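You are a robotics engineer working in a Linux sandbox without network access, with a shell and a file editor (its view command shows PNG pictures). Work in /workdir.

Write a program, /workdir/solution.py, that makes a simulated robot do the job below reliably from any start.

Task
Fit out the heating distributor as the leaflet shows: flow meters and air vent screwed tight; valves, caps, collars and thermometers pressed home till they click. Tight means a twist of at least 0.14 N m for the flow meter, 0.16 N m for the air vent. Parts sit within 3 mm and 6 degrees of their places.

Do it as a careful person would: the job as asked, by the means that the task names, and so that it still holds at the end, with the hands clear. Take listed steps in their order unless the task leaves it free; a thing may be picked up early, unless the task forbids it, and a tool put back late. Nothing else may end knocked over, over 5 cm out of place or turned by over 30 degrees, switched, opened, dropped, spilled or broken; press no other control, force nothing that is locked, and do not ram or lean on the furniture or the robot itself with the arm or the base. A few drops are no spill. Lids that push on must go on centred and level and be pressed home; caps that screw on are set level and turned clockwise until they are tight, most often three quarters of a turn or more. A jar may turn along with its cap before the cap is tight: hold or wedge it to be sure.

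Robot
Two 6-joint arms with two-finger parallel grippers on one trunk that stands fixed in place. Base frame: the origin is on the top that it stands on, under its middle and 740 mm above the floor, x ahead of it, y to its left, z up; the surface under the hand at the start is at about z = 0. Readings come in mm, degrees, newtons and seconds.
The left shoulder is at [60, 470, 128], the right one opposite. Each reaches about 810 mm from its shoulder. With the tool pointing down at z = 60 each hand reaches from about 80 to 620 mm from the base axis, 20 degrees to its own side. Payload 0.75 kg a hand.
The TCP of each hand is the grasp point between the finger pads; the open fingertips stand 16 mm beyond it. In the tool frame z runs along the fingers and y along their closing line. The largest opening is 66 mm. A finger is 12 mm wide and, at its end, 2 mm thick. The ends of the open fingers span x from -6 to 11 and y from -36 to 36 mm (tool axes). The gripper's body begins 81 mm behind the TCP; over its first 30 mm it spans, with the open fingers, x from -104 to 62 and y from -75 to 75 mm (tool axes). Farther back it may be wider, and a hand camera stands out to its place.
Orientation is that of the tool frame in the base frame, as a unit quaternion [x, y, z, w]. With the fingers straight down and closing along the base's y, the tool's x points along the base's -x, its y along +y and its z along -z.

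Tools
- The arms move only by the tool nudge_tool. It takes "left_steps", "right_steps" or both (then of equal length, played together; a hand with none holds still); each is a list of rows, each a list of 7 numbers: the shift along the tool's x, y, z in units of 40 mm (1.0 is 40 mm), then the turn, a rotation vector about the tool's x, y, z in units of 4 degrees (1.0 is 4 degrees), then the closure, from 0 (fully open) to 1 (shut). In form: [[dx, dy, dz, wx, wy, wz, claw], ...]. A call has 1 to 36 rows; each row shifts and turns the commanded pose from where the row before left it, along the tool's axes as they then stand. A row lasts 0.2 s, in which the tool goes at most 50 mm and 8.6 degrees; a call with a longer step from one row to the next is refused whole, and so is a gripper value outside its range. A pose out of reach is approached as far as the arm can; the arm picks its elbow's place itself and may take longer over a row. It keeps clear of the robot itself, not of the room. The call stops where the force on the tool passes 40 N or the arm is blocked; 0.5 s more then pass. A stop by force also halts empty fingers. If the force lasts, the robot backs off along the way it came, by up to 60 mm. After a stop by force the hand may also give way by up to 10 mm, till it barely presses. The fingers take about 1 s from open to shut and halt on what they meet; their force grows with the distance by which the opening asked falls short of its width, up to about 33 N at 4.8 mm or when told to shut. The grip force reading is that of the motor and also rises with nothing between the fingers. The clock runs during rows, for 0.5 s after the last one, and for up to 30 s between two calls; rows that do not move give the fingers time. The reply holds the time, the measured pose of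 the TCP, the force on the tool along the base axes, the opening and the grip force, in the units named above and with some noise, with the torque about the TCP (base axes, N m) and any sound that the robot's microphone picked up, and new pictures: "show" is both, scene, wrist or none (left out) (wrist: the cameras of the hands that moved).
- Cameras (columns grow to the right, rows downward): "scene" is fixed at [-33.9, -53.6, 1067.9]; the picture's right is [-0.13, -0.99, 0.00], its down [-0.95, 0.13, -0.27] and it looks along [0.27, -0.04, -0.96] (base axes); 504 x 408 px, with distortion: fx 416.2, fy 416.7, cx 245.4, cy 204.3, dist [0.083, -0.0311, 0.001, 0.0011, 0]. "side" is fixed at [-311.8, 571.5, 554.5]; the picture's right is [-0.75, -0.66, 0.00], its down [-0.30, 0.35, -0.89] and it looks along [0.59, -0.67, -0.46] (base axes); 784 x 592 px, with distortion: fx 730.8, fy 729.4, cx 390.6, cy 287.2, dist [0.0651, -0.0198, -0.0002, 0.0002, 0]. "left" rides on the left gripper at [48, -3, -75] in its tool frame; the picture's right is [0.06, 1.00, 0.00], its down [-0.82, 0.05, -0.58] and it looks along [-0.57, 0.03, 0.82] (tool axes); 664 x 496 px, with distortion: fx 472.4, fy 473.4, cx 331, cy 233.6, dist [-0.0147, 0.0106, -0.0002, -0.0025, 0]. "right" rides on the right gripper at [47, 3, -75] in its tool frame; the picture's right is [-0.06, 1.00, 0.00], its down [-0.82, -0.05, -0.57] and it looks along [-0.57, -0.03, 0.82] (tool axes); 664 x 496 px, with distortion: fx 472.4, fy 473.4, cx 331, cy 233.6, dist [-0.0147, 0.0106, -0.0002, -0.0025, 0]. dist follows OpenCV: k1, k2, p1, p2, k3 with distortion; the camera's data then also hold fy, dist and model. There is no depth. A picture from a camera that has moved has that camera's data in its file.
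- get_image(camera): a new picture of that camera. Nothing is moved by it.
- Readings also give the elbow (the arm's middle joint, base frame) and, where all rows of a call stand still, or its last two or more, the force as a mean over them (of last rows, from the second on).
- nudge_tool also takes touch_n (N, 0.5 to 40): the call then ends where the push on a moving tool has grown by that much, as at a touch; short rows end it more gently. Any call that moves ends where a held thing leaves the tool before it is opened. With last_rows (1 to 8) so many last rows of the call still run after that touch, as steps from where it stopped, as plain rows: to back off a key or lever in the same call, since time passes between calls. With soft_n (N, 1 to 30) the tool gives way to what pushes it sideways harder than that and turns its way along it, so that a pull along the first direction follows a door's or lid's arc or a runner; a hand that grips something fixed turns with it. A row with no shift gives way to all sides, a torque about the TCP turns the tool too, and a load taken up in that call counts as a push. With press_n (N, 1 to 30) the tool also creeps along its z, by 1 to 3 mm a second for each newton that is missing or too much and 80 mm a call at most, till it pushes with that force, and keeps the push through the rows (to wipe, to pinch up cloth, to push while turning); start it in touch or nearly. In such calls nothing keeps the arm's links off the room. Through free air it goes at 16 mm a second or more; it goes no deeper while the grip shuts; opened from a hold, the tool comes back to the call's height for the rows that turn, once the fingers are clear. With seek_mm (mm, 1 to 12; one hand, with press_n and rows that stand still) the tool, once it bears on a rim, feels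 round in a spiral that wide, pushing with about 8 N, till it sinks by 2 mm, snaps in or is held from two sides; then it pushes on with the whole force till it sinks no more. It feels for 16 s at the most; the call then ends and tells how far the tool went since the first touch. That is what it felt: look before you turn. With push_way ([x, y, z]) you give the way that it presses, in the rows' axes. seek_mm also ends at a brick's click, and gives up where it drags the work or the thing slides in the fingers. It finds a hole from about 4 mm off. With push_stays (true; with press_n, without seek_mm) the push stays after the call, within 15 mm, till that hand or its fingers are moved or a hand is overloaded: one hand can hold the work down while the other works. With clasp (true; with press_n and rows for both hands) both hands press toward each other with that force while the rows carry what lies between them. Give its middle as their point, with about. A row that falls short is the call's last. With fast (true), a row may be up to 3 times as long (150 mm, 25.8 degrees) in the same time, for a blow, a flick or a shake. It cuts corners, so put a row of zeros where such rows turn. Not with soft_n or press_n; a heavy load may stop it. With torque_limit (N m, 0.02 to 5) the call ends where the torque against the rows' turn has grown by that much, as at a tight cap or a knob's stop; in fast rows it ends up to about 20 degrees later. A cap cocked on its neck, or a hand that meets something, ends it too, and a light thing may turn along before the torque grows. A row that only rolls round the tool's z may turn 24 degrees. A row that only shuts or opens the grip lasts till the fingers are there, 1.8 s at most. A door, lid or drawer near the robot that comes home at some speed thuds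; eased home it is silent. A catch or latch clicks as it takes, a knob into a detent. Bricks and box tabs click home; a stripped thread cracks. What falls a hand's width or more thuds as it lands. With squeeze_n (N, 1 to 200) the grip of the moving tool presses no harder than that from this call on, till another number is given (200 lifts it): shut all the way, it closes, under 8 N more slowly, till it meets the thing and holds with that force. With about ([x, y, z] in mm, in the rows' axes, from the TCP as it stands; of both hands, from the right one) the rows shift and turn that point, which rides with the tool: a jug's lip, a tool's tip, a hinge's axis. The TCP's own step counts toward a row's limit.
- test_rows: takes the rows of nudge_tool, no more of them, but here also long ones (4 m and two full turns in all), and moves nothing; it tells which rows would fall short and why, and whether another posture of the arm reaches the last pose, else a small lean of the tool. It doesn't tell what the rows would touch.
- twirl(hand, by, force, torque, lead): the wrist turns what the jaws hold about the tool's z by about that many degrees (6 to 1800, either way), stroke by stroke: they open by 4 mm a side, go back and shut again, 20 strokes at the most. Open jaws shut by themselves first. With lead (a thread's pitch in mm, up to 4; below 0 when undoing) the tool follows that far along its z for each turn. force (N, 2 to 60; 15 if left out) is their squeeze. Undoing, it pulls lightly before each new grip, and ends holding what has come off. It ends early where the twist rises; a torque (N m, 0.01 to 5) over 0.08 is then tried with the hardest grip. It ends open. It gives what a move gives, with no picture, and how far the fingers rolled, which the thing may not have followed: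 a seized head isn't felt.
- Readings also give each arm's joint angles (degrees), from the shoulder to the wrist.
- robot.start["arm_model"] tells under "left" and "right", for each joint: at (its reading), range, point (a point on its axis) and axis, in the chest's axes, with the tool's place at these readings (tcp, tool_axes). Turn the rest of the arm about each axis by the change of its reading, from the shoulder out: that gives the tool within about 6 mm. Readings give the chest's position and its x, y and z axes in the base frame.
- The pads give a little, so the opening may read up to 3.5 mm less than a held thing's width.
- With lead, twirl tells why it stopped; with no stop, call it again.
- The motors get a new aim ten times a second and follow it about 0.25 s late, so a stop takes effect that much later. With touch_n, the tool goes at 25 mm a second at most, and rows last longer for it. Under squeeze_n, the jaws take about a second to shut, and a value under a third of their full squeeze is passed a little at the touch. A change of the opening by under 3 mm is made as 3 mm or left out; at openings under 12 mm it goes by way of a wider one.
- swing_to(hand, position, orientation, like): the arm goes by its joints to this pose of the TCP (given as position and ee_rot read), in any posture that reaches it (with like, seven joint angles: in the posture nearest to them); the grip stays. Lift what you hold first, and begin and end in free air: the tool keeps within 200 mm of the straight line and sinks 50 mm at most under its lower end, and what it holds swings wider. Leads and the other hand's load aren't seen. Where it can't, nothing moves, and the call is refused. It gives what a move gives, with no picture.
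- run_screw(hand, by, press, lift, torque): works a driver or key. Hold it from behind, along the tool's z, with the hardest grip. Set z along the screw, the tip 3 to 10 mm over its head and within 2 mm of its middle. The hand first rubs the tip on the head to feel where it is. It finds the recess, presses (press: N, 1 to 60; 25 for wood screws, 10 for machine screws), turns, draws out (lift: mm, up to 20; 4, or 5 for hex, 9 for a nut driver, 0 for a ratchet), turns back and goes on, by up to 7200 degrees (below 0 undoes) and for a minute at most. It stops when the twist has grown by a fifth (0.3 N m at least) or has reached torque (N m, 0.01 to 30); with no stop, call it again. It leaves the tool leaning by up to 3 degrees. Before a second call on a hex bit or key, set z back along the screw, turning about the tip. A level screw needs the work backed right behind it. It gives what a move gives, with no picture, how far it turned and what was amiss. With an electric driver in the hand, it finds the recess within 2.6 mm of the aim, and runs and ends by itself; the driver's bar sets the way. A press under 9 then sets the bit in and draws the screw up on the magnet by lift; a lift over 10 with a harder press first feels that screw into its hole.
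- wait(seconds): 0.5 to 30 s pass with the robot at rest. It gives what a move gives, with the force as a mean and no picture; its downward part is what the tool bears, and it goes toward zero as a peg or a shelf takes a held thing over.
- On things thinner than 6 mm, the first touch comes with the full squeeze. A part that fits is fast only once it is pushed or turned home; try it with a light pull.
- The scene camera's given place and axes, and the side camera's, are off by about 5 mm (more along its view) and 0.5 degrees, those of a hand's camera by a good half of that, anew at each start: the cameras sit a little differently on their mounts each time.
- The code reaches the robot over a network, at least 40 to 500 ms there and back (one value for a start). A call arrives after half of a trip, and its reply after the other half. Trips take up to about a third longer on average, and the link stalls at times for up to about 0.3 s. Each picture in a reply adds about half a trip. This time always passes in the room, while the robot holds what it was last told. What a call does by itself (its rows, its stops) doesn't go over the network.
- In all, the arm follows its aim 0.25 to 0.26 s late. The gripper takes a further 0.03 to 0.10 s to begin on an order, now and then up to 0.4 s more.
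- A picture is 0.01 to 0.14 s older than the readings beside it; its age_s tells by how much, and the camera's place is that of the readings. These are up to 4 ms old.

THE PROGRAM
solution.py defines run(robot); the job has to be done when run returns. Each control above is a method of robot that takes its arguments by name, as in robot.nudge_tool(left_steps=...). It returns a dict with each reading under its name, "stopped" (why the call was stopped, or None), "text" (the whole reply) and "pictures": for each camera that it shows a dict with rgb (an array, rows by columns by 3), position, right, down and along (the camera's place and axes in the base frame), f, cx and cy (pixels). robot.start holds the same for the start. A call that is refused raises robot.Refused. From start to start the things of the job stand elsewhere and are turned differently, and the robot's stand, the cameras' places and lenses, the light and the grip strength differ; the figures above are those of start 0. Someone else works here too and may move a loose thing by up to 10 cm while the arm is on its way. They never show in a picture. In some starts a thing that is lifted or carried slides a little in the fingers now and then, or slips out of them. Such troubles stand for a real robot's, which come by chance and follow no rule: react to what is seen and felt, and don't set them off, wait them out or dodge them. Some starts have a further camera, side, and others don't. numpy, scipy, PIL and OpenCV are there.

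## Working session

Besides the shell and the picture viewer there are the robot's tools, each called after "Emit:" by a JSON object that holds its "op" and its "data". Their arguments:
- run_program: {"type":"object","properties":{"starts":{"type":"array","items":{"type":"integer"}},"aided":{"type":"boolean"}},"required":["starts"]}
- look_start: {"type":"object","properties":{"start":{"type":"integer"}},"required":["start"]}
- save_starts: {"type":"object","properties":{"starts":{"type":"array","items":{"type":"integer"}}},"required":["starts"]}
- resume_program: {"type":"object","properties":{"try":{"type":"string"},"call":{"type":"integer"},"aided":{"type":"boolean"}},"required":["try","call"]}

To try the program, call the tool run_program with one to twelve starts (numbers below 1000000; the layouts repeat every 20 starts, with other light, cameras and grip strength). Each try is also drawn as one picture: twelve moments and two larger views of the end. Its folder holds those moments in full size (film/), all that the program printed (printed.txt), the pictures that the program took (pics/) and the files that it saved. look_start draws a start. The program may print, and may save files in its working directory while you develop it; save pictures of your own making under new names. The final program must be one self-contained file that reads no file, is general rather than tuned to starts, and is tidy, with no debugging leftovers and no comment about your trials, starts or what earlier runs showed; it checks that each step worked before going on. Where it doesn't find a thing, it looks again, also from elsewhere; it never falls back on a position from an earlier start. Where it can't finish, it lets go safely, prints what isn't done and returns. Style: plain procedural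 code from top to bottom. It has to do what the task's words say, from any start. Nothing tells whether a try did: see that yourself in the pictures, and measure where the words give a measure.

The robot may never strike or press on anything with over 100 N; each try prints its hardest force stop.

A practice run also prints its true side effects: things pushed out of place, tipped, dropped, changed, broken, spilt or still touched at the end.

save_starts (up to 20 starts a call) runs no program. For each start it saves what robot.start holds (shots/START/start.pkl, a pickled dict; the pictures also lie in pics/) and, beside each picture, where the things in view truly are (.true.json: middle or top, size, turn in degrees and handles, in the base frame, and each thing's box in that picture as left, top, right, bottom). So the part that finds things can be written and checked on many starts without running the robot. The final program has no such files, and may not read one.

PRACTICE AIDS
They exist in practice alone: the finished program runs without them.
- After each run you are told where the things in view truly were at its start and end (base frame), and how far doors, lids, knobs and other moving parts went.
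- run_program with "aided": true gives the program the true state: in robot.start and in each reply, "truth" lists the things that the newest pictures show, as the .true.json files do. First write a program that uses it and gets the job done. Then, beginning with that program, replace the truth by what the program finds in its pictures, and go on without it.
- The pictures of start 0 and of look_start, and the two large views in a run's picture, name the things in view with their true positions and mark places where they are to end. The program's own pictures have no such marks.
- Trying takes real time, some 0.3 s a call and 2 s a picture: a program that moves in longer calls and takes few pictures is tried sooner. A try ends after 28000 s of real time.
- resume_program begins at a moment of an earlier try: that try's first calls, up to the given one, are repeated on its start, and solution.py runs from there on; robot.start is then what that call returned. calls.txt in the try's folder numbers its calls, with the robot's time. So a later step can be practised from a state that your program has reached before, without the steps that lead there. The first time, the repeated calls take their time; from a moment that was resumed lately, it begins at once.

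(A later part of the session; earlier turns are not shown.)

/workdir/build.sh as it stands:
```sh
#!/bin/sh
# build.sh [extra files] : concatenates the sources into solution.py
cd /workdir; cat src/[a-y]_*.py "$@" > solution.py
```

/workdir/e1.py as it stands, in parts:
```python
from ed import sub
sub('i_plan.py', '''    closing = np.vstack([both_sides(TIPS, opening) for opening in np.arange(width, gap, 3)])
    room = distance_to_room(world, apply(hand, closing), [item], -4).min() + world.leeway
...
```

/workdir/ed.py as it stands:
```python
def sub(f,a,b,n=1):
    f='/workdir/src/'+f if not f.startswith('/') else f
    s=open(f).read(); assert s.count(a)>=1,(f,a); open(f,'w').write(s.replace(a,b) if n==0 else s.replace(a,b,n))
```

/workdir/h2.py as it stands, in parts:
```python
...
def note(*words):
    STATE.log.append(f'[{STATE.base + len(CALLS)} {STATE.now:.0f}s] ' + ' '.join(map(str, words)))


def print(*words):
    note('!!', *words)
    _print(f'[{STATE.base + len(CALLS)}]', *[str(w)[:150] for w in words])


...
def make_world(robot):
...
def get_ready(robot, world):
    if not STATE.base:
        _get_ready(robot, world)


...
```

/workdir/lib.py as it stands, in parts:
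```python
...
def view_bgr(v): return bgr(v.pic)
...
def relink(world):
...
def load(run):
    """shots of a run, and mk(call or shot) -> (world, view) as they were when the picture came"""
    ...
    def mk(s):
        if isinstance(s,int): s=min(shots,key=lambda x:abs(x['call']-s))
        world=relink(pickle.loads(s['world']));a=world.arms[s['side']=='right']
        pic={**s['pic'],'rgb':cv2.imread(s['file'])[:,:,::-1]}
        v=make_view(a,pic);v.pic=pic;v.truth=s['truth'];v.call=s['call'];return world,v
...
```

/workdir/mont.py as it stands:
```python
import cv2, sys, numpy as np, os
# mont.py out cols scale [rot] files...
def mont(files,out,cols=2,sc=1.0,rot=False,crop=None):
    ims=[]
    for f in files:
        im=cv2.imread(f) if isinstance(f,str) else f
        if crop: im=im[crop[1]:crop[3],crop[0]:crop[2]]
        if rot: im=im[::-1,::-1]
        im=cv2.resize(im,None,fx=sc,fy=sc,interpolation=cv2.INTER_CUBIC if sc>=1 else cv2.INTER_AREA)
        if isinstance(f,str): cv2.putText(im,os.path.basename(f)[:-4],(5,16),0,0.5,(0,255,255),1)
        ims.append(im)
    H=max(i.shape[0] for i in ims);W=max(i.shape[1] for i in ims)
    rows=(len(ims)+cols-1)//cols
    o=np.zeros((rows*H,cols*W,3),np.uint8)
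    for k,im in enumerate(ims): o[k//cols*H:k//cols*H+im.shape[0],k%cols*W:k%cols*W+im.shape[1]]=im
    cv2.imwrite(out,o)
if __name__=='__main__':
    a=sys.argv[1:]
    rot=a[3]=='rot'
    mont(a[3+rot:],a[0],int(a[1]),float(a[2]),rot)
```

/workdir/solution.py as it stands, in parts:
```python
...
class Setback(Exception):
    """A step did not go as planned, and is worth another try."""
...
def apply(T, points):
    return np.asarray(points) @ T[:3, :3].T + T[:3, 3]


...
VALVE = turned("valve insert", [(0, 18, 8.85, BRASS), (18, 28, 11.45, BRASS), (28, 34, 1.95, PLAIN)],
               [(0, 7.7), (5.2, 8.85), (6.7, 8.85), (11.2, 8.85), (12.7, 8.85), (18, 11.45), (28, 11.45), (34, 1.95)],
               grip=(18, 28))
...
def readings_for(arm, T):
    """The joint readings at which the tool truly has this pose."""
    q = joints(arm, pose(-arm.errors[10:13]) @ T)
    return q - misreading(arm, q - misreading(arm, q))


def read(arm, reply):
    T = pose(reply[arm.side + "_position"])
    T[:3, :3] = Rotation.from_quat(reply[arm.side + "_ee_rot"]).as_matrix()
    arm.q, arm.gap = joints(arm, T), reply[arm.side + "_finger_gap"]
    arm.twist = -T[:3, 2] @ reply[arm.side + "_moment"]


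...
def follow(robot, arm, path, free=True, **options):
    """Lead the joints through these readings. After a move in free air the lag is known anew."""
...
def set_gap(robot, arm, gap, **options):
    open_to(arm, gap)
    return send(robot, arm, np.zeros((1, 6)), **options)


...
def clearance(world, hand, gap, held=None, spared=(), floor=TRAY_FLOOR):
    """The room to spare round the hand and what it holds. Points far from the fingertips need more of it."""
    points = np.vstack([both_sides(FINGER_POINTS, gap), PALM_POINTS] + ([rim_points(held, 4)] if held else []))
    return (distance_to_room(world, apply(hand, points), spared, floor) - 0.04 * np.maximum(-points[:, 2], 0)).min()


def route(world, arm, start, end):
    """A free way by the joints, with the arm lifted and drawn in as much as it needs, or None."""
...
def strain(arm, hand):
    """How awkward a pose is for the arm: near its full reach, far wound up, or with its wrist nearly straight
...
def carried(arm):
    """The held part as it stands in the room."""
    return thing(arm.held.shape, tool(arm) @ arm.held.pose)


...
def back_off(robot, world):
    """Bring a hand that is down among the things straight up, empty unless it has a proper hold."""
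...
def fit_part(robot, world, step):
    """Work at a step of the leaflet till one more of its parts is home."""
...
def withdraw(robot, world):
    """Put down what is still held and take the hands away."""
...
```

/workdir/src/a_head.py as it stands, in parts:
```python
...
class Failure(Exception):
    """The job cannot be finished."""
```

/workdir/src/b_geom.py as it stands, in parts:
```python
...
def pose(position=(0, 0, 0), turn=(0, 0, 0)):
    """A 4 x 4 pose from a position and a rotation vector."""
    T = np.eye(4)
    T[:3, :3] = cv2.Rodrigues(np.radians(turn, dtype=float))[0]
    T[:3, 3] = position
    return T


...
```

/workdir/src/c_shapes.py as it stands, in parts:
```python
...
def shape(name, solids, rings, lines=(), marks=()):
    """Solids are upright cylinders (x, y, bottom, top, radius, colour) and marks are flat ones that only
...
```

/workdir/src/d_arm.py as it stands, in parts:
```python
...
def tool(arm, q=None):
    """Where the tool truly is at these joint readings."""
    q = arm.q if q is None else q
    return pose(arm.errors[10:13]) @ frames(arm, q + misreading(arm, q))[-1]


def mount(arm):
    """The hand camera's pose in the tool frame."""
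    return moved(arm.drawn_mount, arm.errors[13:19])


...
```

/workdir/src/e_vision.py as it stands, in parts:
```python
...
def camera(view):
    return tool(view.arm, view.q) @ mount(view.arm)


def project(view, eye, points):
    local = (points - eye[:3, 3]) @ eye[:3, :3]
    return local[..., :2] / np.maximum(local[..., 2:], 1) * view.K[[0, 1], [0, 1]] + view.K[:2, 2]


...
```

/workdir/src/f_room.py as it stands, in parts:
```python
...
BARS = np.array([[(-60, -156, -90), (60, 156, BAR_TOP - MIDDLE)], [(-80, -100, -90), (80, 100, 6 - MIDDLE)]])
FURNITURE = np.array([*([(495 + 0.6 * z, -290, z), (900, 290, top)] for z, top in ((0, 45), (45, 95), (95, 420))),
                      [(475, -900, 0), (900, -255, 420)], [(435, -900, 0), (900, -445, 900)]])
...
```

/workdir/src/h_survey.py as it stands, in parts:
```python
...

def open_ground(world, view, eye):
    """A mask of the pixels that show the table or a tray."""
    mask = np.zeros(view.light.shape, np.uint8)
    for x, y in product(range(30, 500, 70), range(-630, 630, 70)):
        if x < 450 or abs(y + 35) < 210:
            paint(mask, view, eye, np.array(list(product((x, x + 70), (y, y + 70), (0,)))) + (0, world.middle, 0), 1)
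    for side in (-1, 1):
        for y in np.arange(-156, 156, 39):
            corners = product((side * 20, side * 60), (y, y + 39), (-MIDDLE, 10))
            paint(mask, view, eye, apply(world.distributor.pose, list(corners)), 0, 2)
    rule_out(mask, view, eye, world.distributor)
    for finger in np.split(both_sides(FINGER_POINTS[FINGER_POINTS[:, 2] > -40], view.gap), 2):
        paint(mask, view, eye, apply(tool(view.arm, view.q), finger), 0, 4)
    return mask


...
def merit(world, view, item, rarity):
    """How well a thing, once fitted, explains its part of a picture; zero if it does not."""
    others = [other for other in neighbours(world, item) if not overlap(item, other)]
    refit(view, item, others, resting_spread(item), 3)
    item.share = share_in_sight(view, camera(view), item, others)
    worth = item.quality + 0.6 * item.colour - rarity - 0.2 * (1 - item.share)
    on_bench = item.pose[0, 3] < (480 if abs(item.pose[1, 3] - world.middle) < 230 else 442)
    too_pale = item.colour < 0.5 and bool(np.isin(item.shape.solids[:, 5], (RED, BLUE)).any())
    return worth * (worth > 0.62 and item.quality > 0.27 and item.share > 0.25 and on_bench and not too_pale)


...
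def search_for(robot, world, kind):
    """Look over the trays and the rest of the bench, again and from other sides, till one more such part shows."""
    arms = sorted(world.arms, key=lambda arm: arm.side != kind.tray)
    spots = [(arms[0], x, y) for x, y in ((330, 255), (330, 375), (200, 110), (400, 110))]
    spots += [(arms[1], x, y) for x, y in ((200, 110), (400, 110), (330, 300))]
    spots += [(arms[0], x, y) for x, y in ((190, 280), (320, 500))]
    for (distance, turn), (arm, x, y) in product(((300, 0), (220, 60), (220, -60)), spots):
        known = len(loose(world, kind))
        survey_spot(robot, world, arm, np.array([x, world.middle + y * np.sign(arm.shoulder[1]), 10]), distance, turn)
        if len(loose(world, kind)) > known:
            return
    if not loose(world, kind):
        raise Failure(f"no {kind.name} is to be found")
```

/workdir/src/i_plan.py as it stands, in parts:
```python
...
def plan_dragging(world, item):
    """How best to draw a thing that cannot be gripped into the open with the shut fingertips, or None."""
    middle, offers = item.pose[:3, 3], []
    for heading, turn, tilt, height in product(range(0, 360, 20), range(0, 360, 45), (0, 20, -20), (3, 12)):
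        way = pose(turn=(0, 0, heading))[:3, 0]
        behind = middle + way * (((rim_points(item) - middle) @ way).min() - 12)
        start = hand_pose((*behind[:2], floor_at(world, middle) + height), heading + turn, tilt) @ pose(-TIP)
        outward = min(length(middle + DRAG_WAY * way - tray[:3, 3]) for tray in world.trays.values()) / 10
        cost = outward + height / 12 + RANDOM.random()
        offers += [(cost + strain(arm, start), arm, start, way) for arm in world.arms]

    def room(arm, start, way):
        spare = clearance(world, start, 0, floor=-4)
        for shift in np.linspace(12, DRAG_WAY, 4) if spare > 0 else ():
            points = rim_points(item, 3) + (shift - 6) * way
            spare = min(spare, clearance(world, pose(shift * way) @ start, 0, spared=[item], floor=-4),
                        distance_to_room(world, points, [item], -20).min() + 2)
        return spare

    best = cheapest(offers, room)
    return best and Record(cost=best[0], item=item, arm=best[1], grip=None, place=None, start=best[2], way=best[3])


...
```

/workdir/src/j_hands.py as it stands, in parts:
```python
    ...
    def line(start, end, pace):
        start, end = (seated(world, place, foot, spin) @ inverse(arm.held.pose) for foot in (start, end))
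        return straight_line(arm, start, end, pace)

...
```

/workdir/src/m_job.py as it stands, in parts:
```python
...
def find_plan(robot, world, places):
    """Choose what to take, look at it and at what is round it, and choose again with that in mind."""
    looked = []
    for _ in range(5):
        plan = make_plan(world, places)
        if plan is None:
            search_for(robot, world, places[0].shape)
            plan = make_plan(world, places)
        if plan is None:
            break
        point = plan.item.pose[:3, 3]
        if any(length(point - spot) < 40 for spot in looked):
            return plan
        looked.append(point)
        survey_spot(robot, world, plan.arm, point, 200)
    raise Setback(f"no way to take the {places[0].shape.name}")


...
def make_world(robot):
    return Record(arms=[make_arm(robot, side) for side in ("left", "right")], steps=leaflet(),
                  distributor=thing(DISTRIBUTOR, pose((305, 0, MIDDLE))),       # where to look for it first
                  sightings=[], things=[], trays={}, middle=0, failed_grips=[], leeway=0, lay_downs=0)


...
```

```bash
cd /workdir; cat t17.py; sed -n 30,60p lib.py; cat src/e_vision.py | sed -n 1,75p
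```

```text
from lib import *
# t17.py run call [run call ...] : pictures with the believed things drawn
ims=[]
for run,call in zip(sys.argv[1::2],sys.argv[2::2]):
    shots,mk=load(run);w,v=mk(int(call))
    im=view_bgr(v)
    things=[t for t in w.things]+[w.distributor]+([thing(v.arm.held.shape,tool(v.arm)@v.arm.held.pose)] if v.arm.held else [])
    im=draw(v,things,im=im)
    cv2.putText(im,f'{run} {v.call}',(5,15),0,.5,(0,255,255),1);ims.append(im)
if len(ims)%2 and len(ims)>1: ims.append(0*ims[0])
cv2.imwrite('v/a.png',ims[0] if len(ims)==1 else np.vstack([np.hstack(ims[i:i+2]) for i in range(0,len(ims),2)]))
    for new, old in zip(sum(fresh, []), sum(world.steps, [])):
        vars(new).update({k: v for k, v in vars(old).items() if k in ('foot', 'done', 'turned', 'clicks', 'presses')})
    world.steps = fresh
    vars(world).setdefault('failed_grips', []); vars(world).setdefault('leeway', 0); vars(world).setdefault('lay_downs', 0)
    world.distributor.shape = assembly(world)
    return world
def load(run):
    """shots of a run, and mk(call or shot) -> (world, view) as they were when the picture came"""
    run=glob.glob(f'/workdir/runs/{run}*')[0] if '/' not in run else run
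    start,shots=pickle.load(open(run+'/log.pkl','rb'))
    files=sorted(glob.glob(run+'/pics/*.json'),key=lambda f:int(f.split('/')[-1].split('_')[0]))
    files=[(f[:-5]+'.png',json.load(open(f))) for f in files if 'true' not in f];k=0
    for s in shots:
        while length(np.array(files[k][1].get('position',(0,0,0)))-s['pic']['position'])>.06: k+=1
        s['file']=files[k][0];k+=1
    def mk(s):
        if isinstance(s,int): s=min(shots,key=lambda x:abs(x['call']-s))
        world=relink(pickle.loads(s['world']));a=world.arms[s['side']=='right']
        pic={**s['pic'],'rgb':cv2.imread(s['file'])[:,:,::-1]}
        v=make_view(a,pic);v.pic=pic;v.truth=s['truth'];v.call=s['call'];return world,v
    return shots,mk
KINDS={k.name:k for k in(FLOW_METER,AIR_VENT,COLLAR,VALVE,CAP,RED_THERMOMETER,BLUE_THERMOMETER)}
def crop(v,im,pt,sc,w=130,h=130):
    u=(project(v,camera(v),pt)*sc).astype(int);im=cv2.copyMakeBorder(im,*[int(300*sc)]*4,0);u+=int(300*sc)
    return im[u[1]-int(h*sc):u[1]+int(h*sc),u[0]-int(w*sc):u[0]+int(w*sc)]
def axis(T): return np.r_[T[:3,3],bearing(T[:3,2]),angle_between(T[:3,2],UP)]


# ---------------------------------------------------------------- pictures

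FAINT_EDGE = 0.1
BLURS = np.geomspace(4, 1.5, 5)
NUDGES = np.array([(x, y, 0, 0, 0, 0) for x, y in product(range(-12, 13, 3), repeat=2)], float)
GLARE = 0.8         # how much white counts as brass on a polished part


def look(robot, arm):
    return view_in(arm, send(robot, arm, np.zeros((1, 6)), show="wrist"))


def view_in(arm, reply):
    """The picture of the hand's camera in a reply, with the posture at which it was taken."""
    return make_view(arm, reply["pictures"][arm.side])


def make_view(arm, picture):
    K = np.array([[picture["f"], 0, picture["cx"]], [0, picture.get("fy", picture["f"]), picture["cy"]], [0, 0, 1]])
    lens = np.array(picture.get("dist", np.zeros(5)), float)
    rgb = blurred(cv2.undistort(np.ascontiguousarray(picture["rgb"]), K, lens).astype(np.float32), 0.7) + 14
    opponents = np.float32([(0.33, 0.33, 0.33), (0.65, 0.65, -1.3), (1.3, -1.3, 0)])
    dx, dy = (cv2.Sobel(rgb, cv2.CV_32F, *order, scale=0.25) / blurred(rgb, 5) @ opponents.T
              for order in ((1, 0), (0, 1)))
    doubled = np.dstack([(dx * dx - dy * dy).sum(2), (2 * dx * dy).sum(2)])      # each edge at twice its angle
    grain, light = doubled / (length(doubled)[..., None] + FAINT_EDGE ** 2), np.log(rgb).mean(2)
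    return Record(arm=arm, q=arm.q, gap=arm.gap, K=K, light=light, dx=dx, dy=dy, colours=colour_maps(rgb, light),
                  grains=[blurred(grain, blur) for blur in BLURS])


def blurred(image, sigma):
    return cv2.GaussianBlur(image, (0, 0), sigma)


def colour_maps(rgb, light):
    """For each colour, how surely each pixel has it."""
    r, g, b = np.moveaxis(np.log(rgb), 2, 0)
    usual = np.percentile(light, 70)
    colours = np.zeros((6,) + light.shape, np.float32)
    colours[BRASS] = ramp(2 * g - r - b, 0.22, 0.42) * ramp(r - b, 0.3, 0.5)
    colours[RED] = ramp(r - g - np.abs(g - b), 0.2, 0.4)
    colours[BLUE] = ramp(2 * b - r - g, 0.52, 0.78)
    grey = 1 - colours.max(0)
    colours[BLACK] = grey * ramp(usual - light, 0.4, 0.6)
    colours[WHITE] = grey * ramp(light - usual, 0.05, 0.25) * ramp(np.abs(r - b), 0.4, 0.25)
    return colours


def camera(view):
    return tool(view.arm, view.q) @ mount(view.arm)


def project(view, eye, points):
    local = (points - eye[:3, 3]) @ eye[:3, :3]
    return local[..., :2] / np.maximum(local[..., 2:], 1) * view.K[[0, 1], [0, 1]] + view.K[:2, 2]


def sample(image, pixels):
    """The image at these pixels, and zero beyond its border."""
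    flat = pixels.reshape(-1, 2).astype(np.float32)
    padded = np.vstack([flat, np.zeros((512 - len(flat) % 512, 2), np.float32)]).reshape(-1, 512, 2)
    values = cv2.remap(image, padded, None, cv2.INTER_LINEAR)
    return values.reshape(-1, *image.shape[2:])[:len(flat)].reshape(pixels.shape[:-1] + image.shape[2:])


def entries(solids, source, targets, inset=0.0):
    """At what share of the way from the source to each target each solid is entered (inf if it is missed)."""
    way = (targets - source)[:, None] + 1e-9
    offset = source[:2] - solids[:, :2]
    a, b = (way[..., :2] ** 2).sum(-1), (offset * way[..., :2]).sum(-1)
    root = np.sqrt(np.maximum(b * b - a * ((offset ** 2).sum(-1) - (solids[:, 4] - inset) ** 2), 0))
    ends = (solids[:, 2] + inset - source[2]) / way[..., 2], (solids[:, 3] - inset - source[2]) / way[..., 2]
    enter = np.maximum((-b - root) / a, np.minimum(*ends))
```

```bash
cd /workdir; cat > t47.py <<'EOF'
from lib import *
tiles=[];seen=set()
for run in sorted(glob.glob('runs/02[345]*')):
    s=int(run.split('start')[1])%20
    if s in seen: continue
    try: shots,mk=load(run)
    except Exception as e: continue
    xs=np.arange(570,470,-1.);ys=np.arange(330,-330,-1.)
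    best=None
    for sh in shots[8:]:
        w=relink(pickle.loads(sh['world']));a=w.arms[sh['side']=='right'];p=sh['pic']
        v=Record(K=np.array([[p['f'],0,p['cx']],[0,p['f'],p['cy']],[0,0,1]]));eye=tool(a,sh['q'])@mount(a)
        u=project(v,eye,np.c_[np.full(20,520),np.linspace(-200,200,20)+w.middle,np.zeros(20)])
        n=((u>10)&(u<(654,330))).all(1).sum()
        if best is None or n>best[0]: best=(n,sh)
    seen.add(s);w,v=mk(best[1]);X,Y=np.meshgrid(xs,ys+w.middle,indexing='ij')
    uv=project(v,camera(v),np.stack([X,Y,0*X],-1)).astype(np.float32)
    im=cv2.remap(view_bgr(v),uv[...,0],uv[...,1],cv2.INTER_LINEAR)
    for x,c in((495,(0,0,255)),(520,(255,255,0))): cv2.line(im,(0,570-x),(660,570-x),c,1)
    for y in(-290,290): cv2.line(im,(330-y,0),(330-y,100),(0,0,255),1)
    cv2.putText(im,str(s),(3,15),0,.5,(0,255,255),2);tiles.append(im)
while len(tiles)%2: tiles.append(tiles[0]*0)
cv2.imwrite('v/a.png',np.vstack([np.hstack(tiles[i:i+2]) for i in range(0,len(tiles),2)]))
EOF
time python t47.py
```

```text
real	0m6.576s
user	0m4.544s
sys	0m0.354s
```

View /workdir/v/a.png

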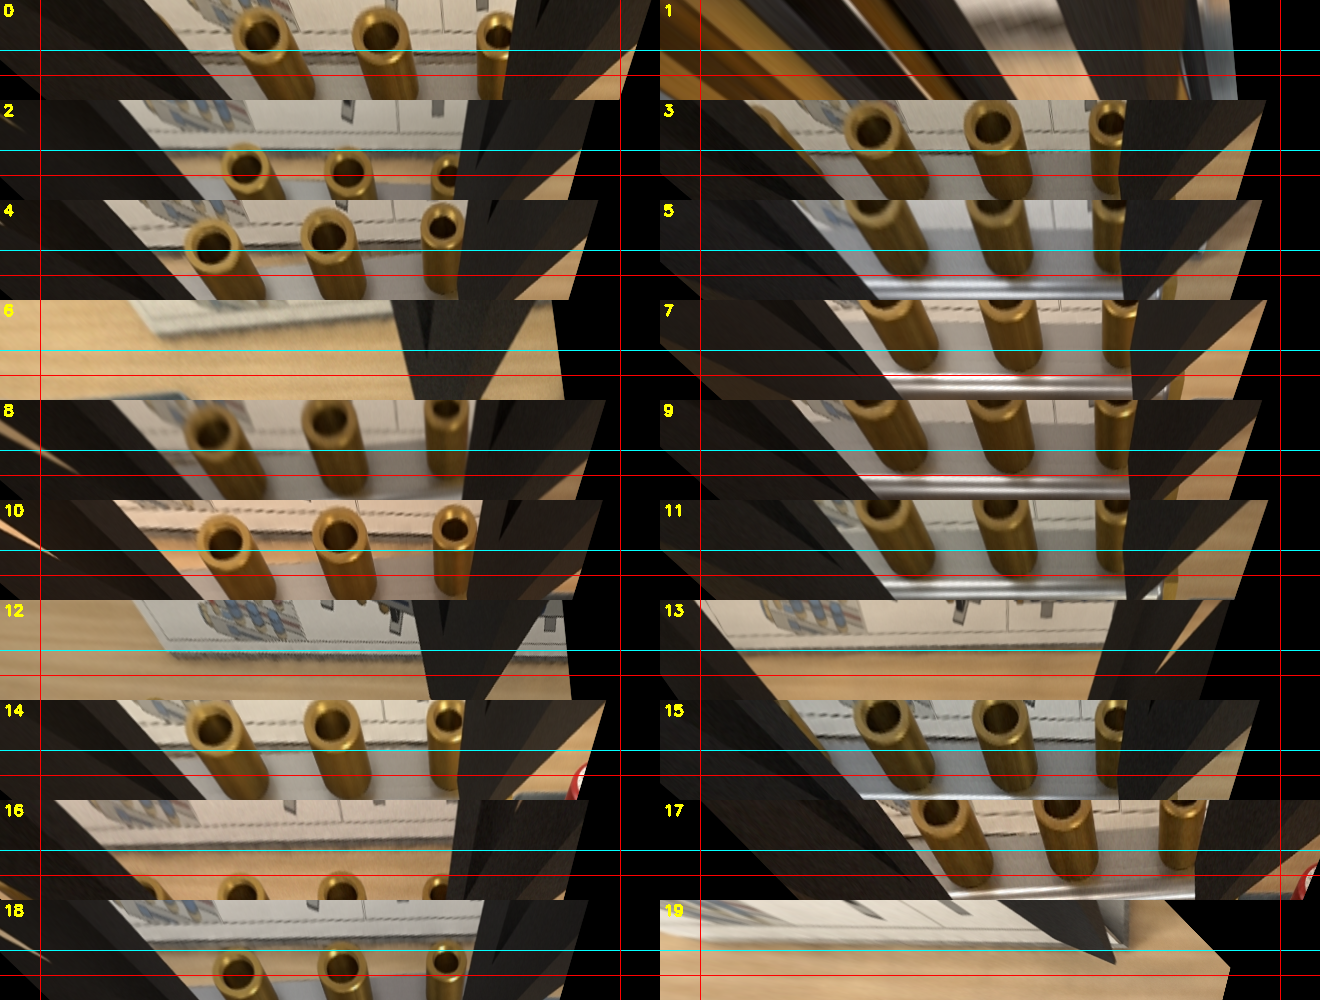

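```bash
cd /workdir; cat > /tmp/e.py <<'EOF'
from ed import sub
sub('f_room.py','495 + 0.6 * z','500 + 0.6 * z')
sub('h_survey.py','''def open_ground(world, view, eye):''','''def bench_depth(aside):
    """How far ahead a part can lie, that far left of the bench's middle: before the cut-out, the leaflet, or neither."""
    return 442 if aside < -230 else 492 if aside < 290 else 560


def open_ground(world, view, eye):''')
sub('h_survey.py','''    for x, y in product(range(30, 500, 70), range(-630, 630, 70)):
        if x < 450 or abs(y + 35) < 210:
''','''    for x, y in product(range(30, 560, 70), range(-630, 630, 70)):
        if x < bench_depth(y):
''')
sub('h_survey.py','''    on_bench = item.pose[0, 3] < (480 if abs(item.pose[1, 3] - world.middle) < 230 else 442)
''','''    on_bench = item.pose[0, 3] < bench_depth(item.pose[1, 3] - world.middle)
''')
sub('h_survey.py','((190, 280), (320, 500))]','((190, 280), (460, 300), (320, 500))]')
sub('i_plan.py','(0, 20, -20), (3, 12))','(0, 20, -20), (5, 12))')
sub('m_job.py','''        if plan is None:
            break
        point = plan.item.pose[:3, 3]''','''        world.dead_ends = 0 if plan else world.dead_ends + 1
        if world.dead_ends > 2:
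            raise Failure(f"the {places[0].shape.name} lies where it cannot be taken")
        if plan is None:
            break
        point = plan.item.pose[:3, 3]''')
sub('m_job.py','failed_grips=[], leeway=0, lay_downs=0)','failed_grips=[], leeway=0, lay_downs=0, dead_ends=0)')
EOF
PYTHONPATH=. python /tmp/e.py; awk 'length>120{print FILENAME": "FNR}' src/*; sed -i "s/vars(world).setdefault('lay_downs', 0)/vars(world).setdefault('lay_downs', 0); vars(world).setdefault('dead_ends', 0)/" h2.py lib.py;  OMP_NUM_THREADS=1 timeout 570 python t46.py 40 v150:far f99:far f87:tray v0:tray a:tray v81:near f99:near
```

```text
src/h_survey.py: 28
v150:far bad 0/40 rok rok rok rok r~ok L4rok rok r~ok rok rok rok rok rok rok rok rok rok r~ok rok rok rok rok rok rok rok rok rok rok r~ok rok rok rok rok r~ok rok r~ok r~ok r~ok rok rok 64s
f99:far bad 2/40 rok rok L2rok L4rok L4rok ok L4rok oDrok rok STUCK#9[ 410 -420]172 rok rok ok rok ok rok rok ok ok rok rok ok rok rok rok ok rok STUCK#27[ 440 -421]-8 rok ok rok rok L2rok ok rok rok rok ok rok rok 63s
f87:tray bad 2/40 rok rok rok ok L4rok ok rok rok rok ok ok ok rok rok rok rok ok rok ok rok ok ok rok rok STUCK#24[ 435 -377]71 rok rok ok rok rok rok rok rok rok ok rok ok rok rok STUCK#39[ 429 -424]-8 56s
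v0:tray bad 0/40 ok ok ok ok ok ok ok ok ok ok ok ok ok ok ok ok ok ok ok ok ok ok ok ok ok ok ok ok ok ok ok ok ok ok ok ok ok ok ok ok 5s
a:tray bad 0/40 ok ok rok ok ok rok rok rok rok ok rok ok ok ok rok ok rok rok rok ok rok L2rok ok ok ok ok ok rok rok rok ok ok rok ok ok L4rok ok rok rok ok 33s
v81:near bad 0/40 rok ok ok ok rok rok ok rok rok ok rok ok rok ok ok rok rok ok ok rok rok ok ok rok rok ok rok rok rok rok ok ok ok rok ok ok ok ok ok ok 40s
f99:near bad 0/40 ok rok rok rok rok rok rok rok ok ok rok ok rok rok rok rok rok ok rok rok ok rok rok ok rok rok rok ok rok rok L2rok rok rok rok ok ok ok rok ok rok 53s
```

```bash
cd /workdir; cat > /tmp/e.py <<'EOF'
from ed import sub
sub('h_survey.py','''    """How far ahead a part can lie, that far left of the bench's middle: before the cut-out, the leaflet, or neither."""''','''    """How far ahead a part can lie, that far left of the middle. A cut-out and the leaflet bound the bench."""''')
EOF
PYTHONPATH=. python /tmp/e.py; awk 'length>120{print FILENAME": "FNR}' src/*; diff -r bak/src_026 src
```

```text
diff -r bak/src_026/f_room.py src/f_room.py
5,6c5,7
< # Boxes (low and high corner) that the hands stay out of: round the robot's trunk, behind the trays, and the bars.
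< ROOM = np.array([[(-200, -70, 0), (70, 70, 900)], [(475, -900, 0), (900, 900, 420)]])
---
> # Boxes (low and high corner) that the hands stay out of. The y of the leaning leaflet, the extinguisher
> # and the wall is reckoned from the middle of the bench.
> TRUNK = np.array([[(-200, -70, 0), (70, 70, 900)]])
8c9,10
< WALL_CORNER = np.array([(435, -900, 0), (900, -445, 900)])       # its y is reckoned from the middle of the bench
---
> FURNITURE = np.array([*([(500 + 0.6 * z, -290, z), (900, 290, top)] for z, top in ((0, 45), (45, 95), (95, 420))),
>                       [(475, -900, 0), (900, -255, 420)], [(435, -900, 0), (900, -445, 900)]])
60c62
<     boxes = np.vstack([ROOM, [WALL_CORNER + (0, world.middle, 0)]])
---
>     boxes = np.vstack([TRUNK, FURNITURE + (0, world.middle, 0)])
diff -r bak/src_026/h_survey.py src/h_survey.py
26a27,31
> def bench_depth(aside):
>     """How far ahead a part can lie, that far left of the middle. A cut-out and the leaflet bound the bench."""
>     return 442 if aside < -230 else 492 if aside < 290 else 560
> 
> 
30,31c35,36
<     for x, y in product(range(30, 500, 70), range(-630, 630, 70)):
<         if x < 450 or abs(y + 35) < 210:
---
>     for x, y in product(range(30, 560, 70), range(-630, 630, 70)):
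>         if x < bench_depth(y):
86c91
<     on_bench = item.pose[0, 3] < (480 if abs(item.pose[1, 3] - world.middle) < 230 else 442)
---
>     on_bench = item.pose[0, 3] < bench_depth(item.pose[1, 3] - world.middle)
187c192
<     spots += [(arms[0], x, y) for x, y in ((190, 280), (320, 500))]
---
>     spots += [(arms[0], x, y) for x, y in ((190, 280), (460, 300), (320, 500))]
diff -r bak/src_026/i_plan.py src/i_plan.py
12,15c12,14
< # The ways in which each part can be put down: its tilt, and the height of its middle.
< LAYINGS = {"flow meter": [(99, 12)], "air vent": [(90, 15)], "collar": [(0, 6), (90, 17)],
<            "valve insert": [(0, 17), (81, 12)], "cap": [(0, 13.5), (90, 16)],
<            "red thermometer": [(56, 12), (90, 18)], "blue thermometer": [(56, 12), (90, 18)]}
---
> # The tilts at which each part can be put down.
> LAYINGS = {"flow meter": [99], "air vent": [90], "collar": [0, 90], "valve insert": [0, 81], "cap": [0, 90],
>            "red thermometer": [56, 90], "blue thermometer": [56, 90]}
182c181
<     for heading, turn, tilt, height in product(range(0, 360, 20), range(0, 360, 45), (0, 20, -20), (3, 12)):
---
>     for heading, turn, tilt, height in product(range(0, 360, 20), range(0, 360, 45), (0, 20, -20), (5, 12)):
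202,203c201,203
< def plan_laying(world, arm):
<     """Where on or before a tray the held part is best put down, so that it is easy to take again; or None."""
---
> def plan_laying(world, arm, topple=0):
>     """Where on or before a tray the held part is best put down, so that it is easy to take again; or None.
>     If the hand cannot bring it to rest, it is let go at a slant from which it topples."""
205c205,206
<     for (tilt, height), turn, spin in product(LAYINGS[kind.name], range(-150, 181, 30), (0, 180)):
---
>     tilts = {rest + slant for rest in LAYINGS[kind.name] for slant in (topple, -topple) if rest or not topple}
>     for tilt, turn, spin in product(tilts, range(-150, 181, 30), (0, 180)):
208a210
>         height = -rim_points(thing(kind, at))[:, 2].min()
226a229,230
>     if best is None and topple < 45:
>         return plan_laying(world, arm, topple + 15)
diff -r bak/src_026/m_job.py src/m_job.py
46a47,49
>         world.dead_ends = 0 if plan else world.dead_ends + 1
>         if world.dead_ends > 2:
>             raise Failure(f"the {places[0].shape.name} lies where it cannot be taken")
164c167
<                   sightings=[], things=[], trays={}, middle=0, failed_grips=[], leeway=0, lay_downs=0)
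---
>                   sightings=[], things=[], trays={}, middle=0, failed_grips=[], leeway=0, lay_downs=0, dead_ends=0)
```

```bash
cd /workdir; (OMP_NUM_THREADS=1 python t12.py $(seq 0 9) > /tmp/o1 2>&1 & OMP_NUM_THREADS=1 python t12.py $(seq 10 19) > /tmp/o2 2>&1; wait); cat /tmp/o1 /tmp/o2 | grep -cE "STUCK|NOWHERE|Error"; cat /tmp/o1 /tmp/o2 | cut -c1-200 | head -20
cat > x10.py <<'EOF'


# ---- stress test: the harness lets parts fall, the program has to get them back
TEST = Record(rng=None, armed=0)
_take = take


def take(robot, world, plan):
    _take(robot, world, plan)
    if plan.place and TEST.armed:
        TEST.armed -= 1
        arm, rng = plan.arm, TEST.rng
        for _ in range(200):
            if arm.held.shape is VALVE:
                spot = apply(world.trays['left'], (rng.uniform(-60, 105), rng.uniform(-110, 110), rng.uniform(50, 130)))
            else:
                spot = np.array([rng.uniform(400, 465), world.middle + rng.uniform(-200, 50), 50])
            goal = pose(spot - carried(arm).pose[:3, 3]) @ tool(arm)
            if np.isfinite(strain(arm, goal)) and clearance(world, goal, 45, arm.held) > 8:
                path = route(world, arm, arm.q, readings_for(arm, goal))
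                if path:
                    follow(robot, arm, path)
                    break
        note('TESTDROP', arm.held.shape.name, 'at', carried(arm).pose[:3, 3])
        set_gap(robot, arm, 45)
        raise Setback('test drop')


def screw(robot, world, place):
    place.done = True


def experiment(robot):
    world = make_world(robot)
    TEST.rng = np.random.default_rng(int(abs(robot.start['left_position'][0]) * 10))
    get_ready(robot, world)
    for step, count, drops in ((world.steps[0], 1, 1), (world.steps[3], 3, 2)):
        for _ in range(count):
            TEST.armed = drops
            try:
                fit_part(robot, world, step)
            except Failure as failure:
                print('FAILED:', failure)
                back_off(robot, world)
                world.dead_ends = 0
                break
    withdraw(robot, world)
    print('valves left', sum(not p.done for p in world.steps[3]))
EOF
cp -r src bak/src_027; ./build.sh h2.py x10.py; python -c "import ast;ast.parse(open('solution.py').read())"
```

```text
0
0 18 RELAY flow  2.0 -105 st 46 lift 0 gap 14  | flow /L 2.6 r -45 | RELAY flow  4.0 90 st None lift 0 gap 14  | flow /L 3.0 r -45 | valve/L 2.9 l 45 | valve/L 3.7 l 55
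1 15 flow /L 4.2 r -60 | RELAY flow  5.0 105 st None lift 0 gap 14  | flow /L 2.5 r -45 | valve/L 4.3 l -65 | valve/L 9.2 l -40 | red t 5.6 r 45
2 16 flow /L 6.4 r 55 | RELAY flow  2.0 90 st 46 lift 0 gap 14  | flow /L 3.0 r -45 | valve/L 5.3 l -35 | RELAY valve 1.0 -75 st None lift 0 gap 14  | valve/L 2.6 l -45
3 13 flow /L 6.3 r -45 | flow /L 7.1 r -65 | valve/L 3.2 l -35 | valve/L 5.4 l -55
4 11 flow /L 6.0 r -60 | valve/L 4.3 l 60 | valve/L 5.6 l 55
5 16 RELAY flow  0.1 75 st None lift 0 gap 14  | flow /L 3.1 r 55 | valve/L 4.6 l -65 | valve/L 10.4 l 60
6 19 RELAY flow  2.2 90 st 46 lift 0 gap 14  | flow /L 2.8 r -45 | valve/L 4.7 l -60 | valve/L 8.4 l -45
7 14 flow /L 4.8 r -50 | RELAY flow  0.0 105 st None lift 0 gap 14  | flow /L 2.7 r -45 | valve/L 2.6 l -45 | valve/L 3.0 l 40
8 14 flow /L 5.1 r 55 | RELAY flow  3.8 105 st None lift 0 gap 14  | flow /L 2.7 r -45 | valve/L 4.4 l 40 | valve/L 3.3 l -60
9 14 flow /L 5.9 r 60 | flow /L 7.0 r -35 | valve/L 3.3 l 55 | valve/L 3.4 l -50
10 28 flow /L 7.1 r -60 | valve/L 4.0 l -50 | valve/L 5.1 l 50
11 13 RELAY flow  0.0 -90 st None lift 0 gap 14  | flow /L 2.6 r -45
12 16 flow /L 6.4 r -65 | flow /L 6.4 r -50 | valve/L 2.5 l -50 | RELAY valve 4.9 105 st None lift 0 gap 14  | valve/L 1.2 l 35
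13 16 flow /L 5.4 r 60 | RELAY flow  0.1 -90 st None lift 0 gap 14  | flow /L 2.7 r -45 | valve/L 3.8 l 60 | valve/L 4.5 l -55 | red t 7.2 r 45
14 20 RELAY flow  0.0 90 st None lift 0 gap 14  | flow /L 2.7 r -45 | RELAY valve 4.5 90 st 7 lift 0 gap 7  | valve/L 1.2 l 35 | RELAY cap 2.4 45 st None lift 0 gap 14  | valve/L 5.2 l -45
15 18 RELAY flow  0.7 105 st None lift 0 gap 14  | flow /L 2.7 r -45 | RELAY flow  4.4 105 st 55 lift 0 gap 7  | flow /L 3.0 r -45 | valve/L 3.4 l -60 | valve/L 6.1 l -45
16 20 RELAY flow  0.0 105 st None lift 0 gap 14  | flow /L 2.6 r -45 | RELAY flow  0.5 90 st None lift 0 gap 14  | flow /L 3.1 r -45 | valve/L 4.9 l 55 | RELAY valve 0.8 -90 st None lift 0 gap 14  | v
17 15 RELAY flow  1.0 -90 st None lift 0 gap 7  | flow /L 2.8 r -45 | valve/L 3.3 l -45 | valve/L 6.1 l -30
18 18 flow /L 6.8 r -50 | flow /L 3.3 r -45 | valve/L 3.4 l -60 | RELAY valve 0.0 90 st None lift 0 gap 14  | valve/L 1.2 l 35
19 14 flow /L 8.5 r -60 | valve/L 4.2 l -60 | valve/L 5.6 l -55 | red t 5.3 r 40
```

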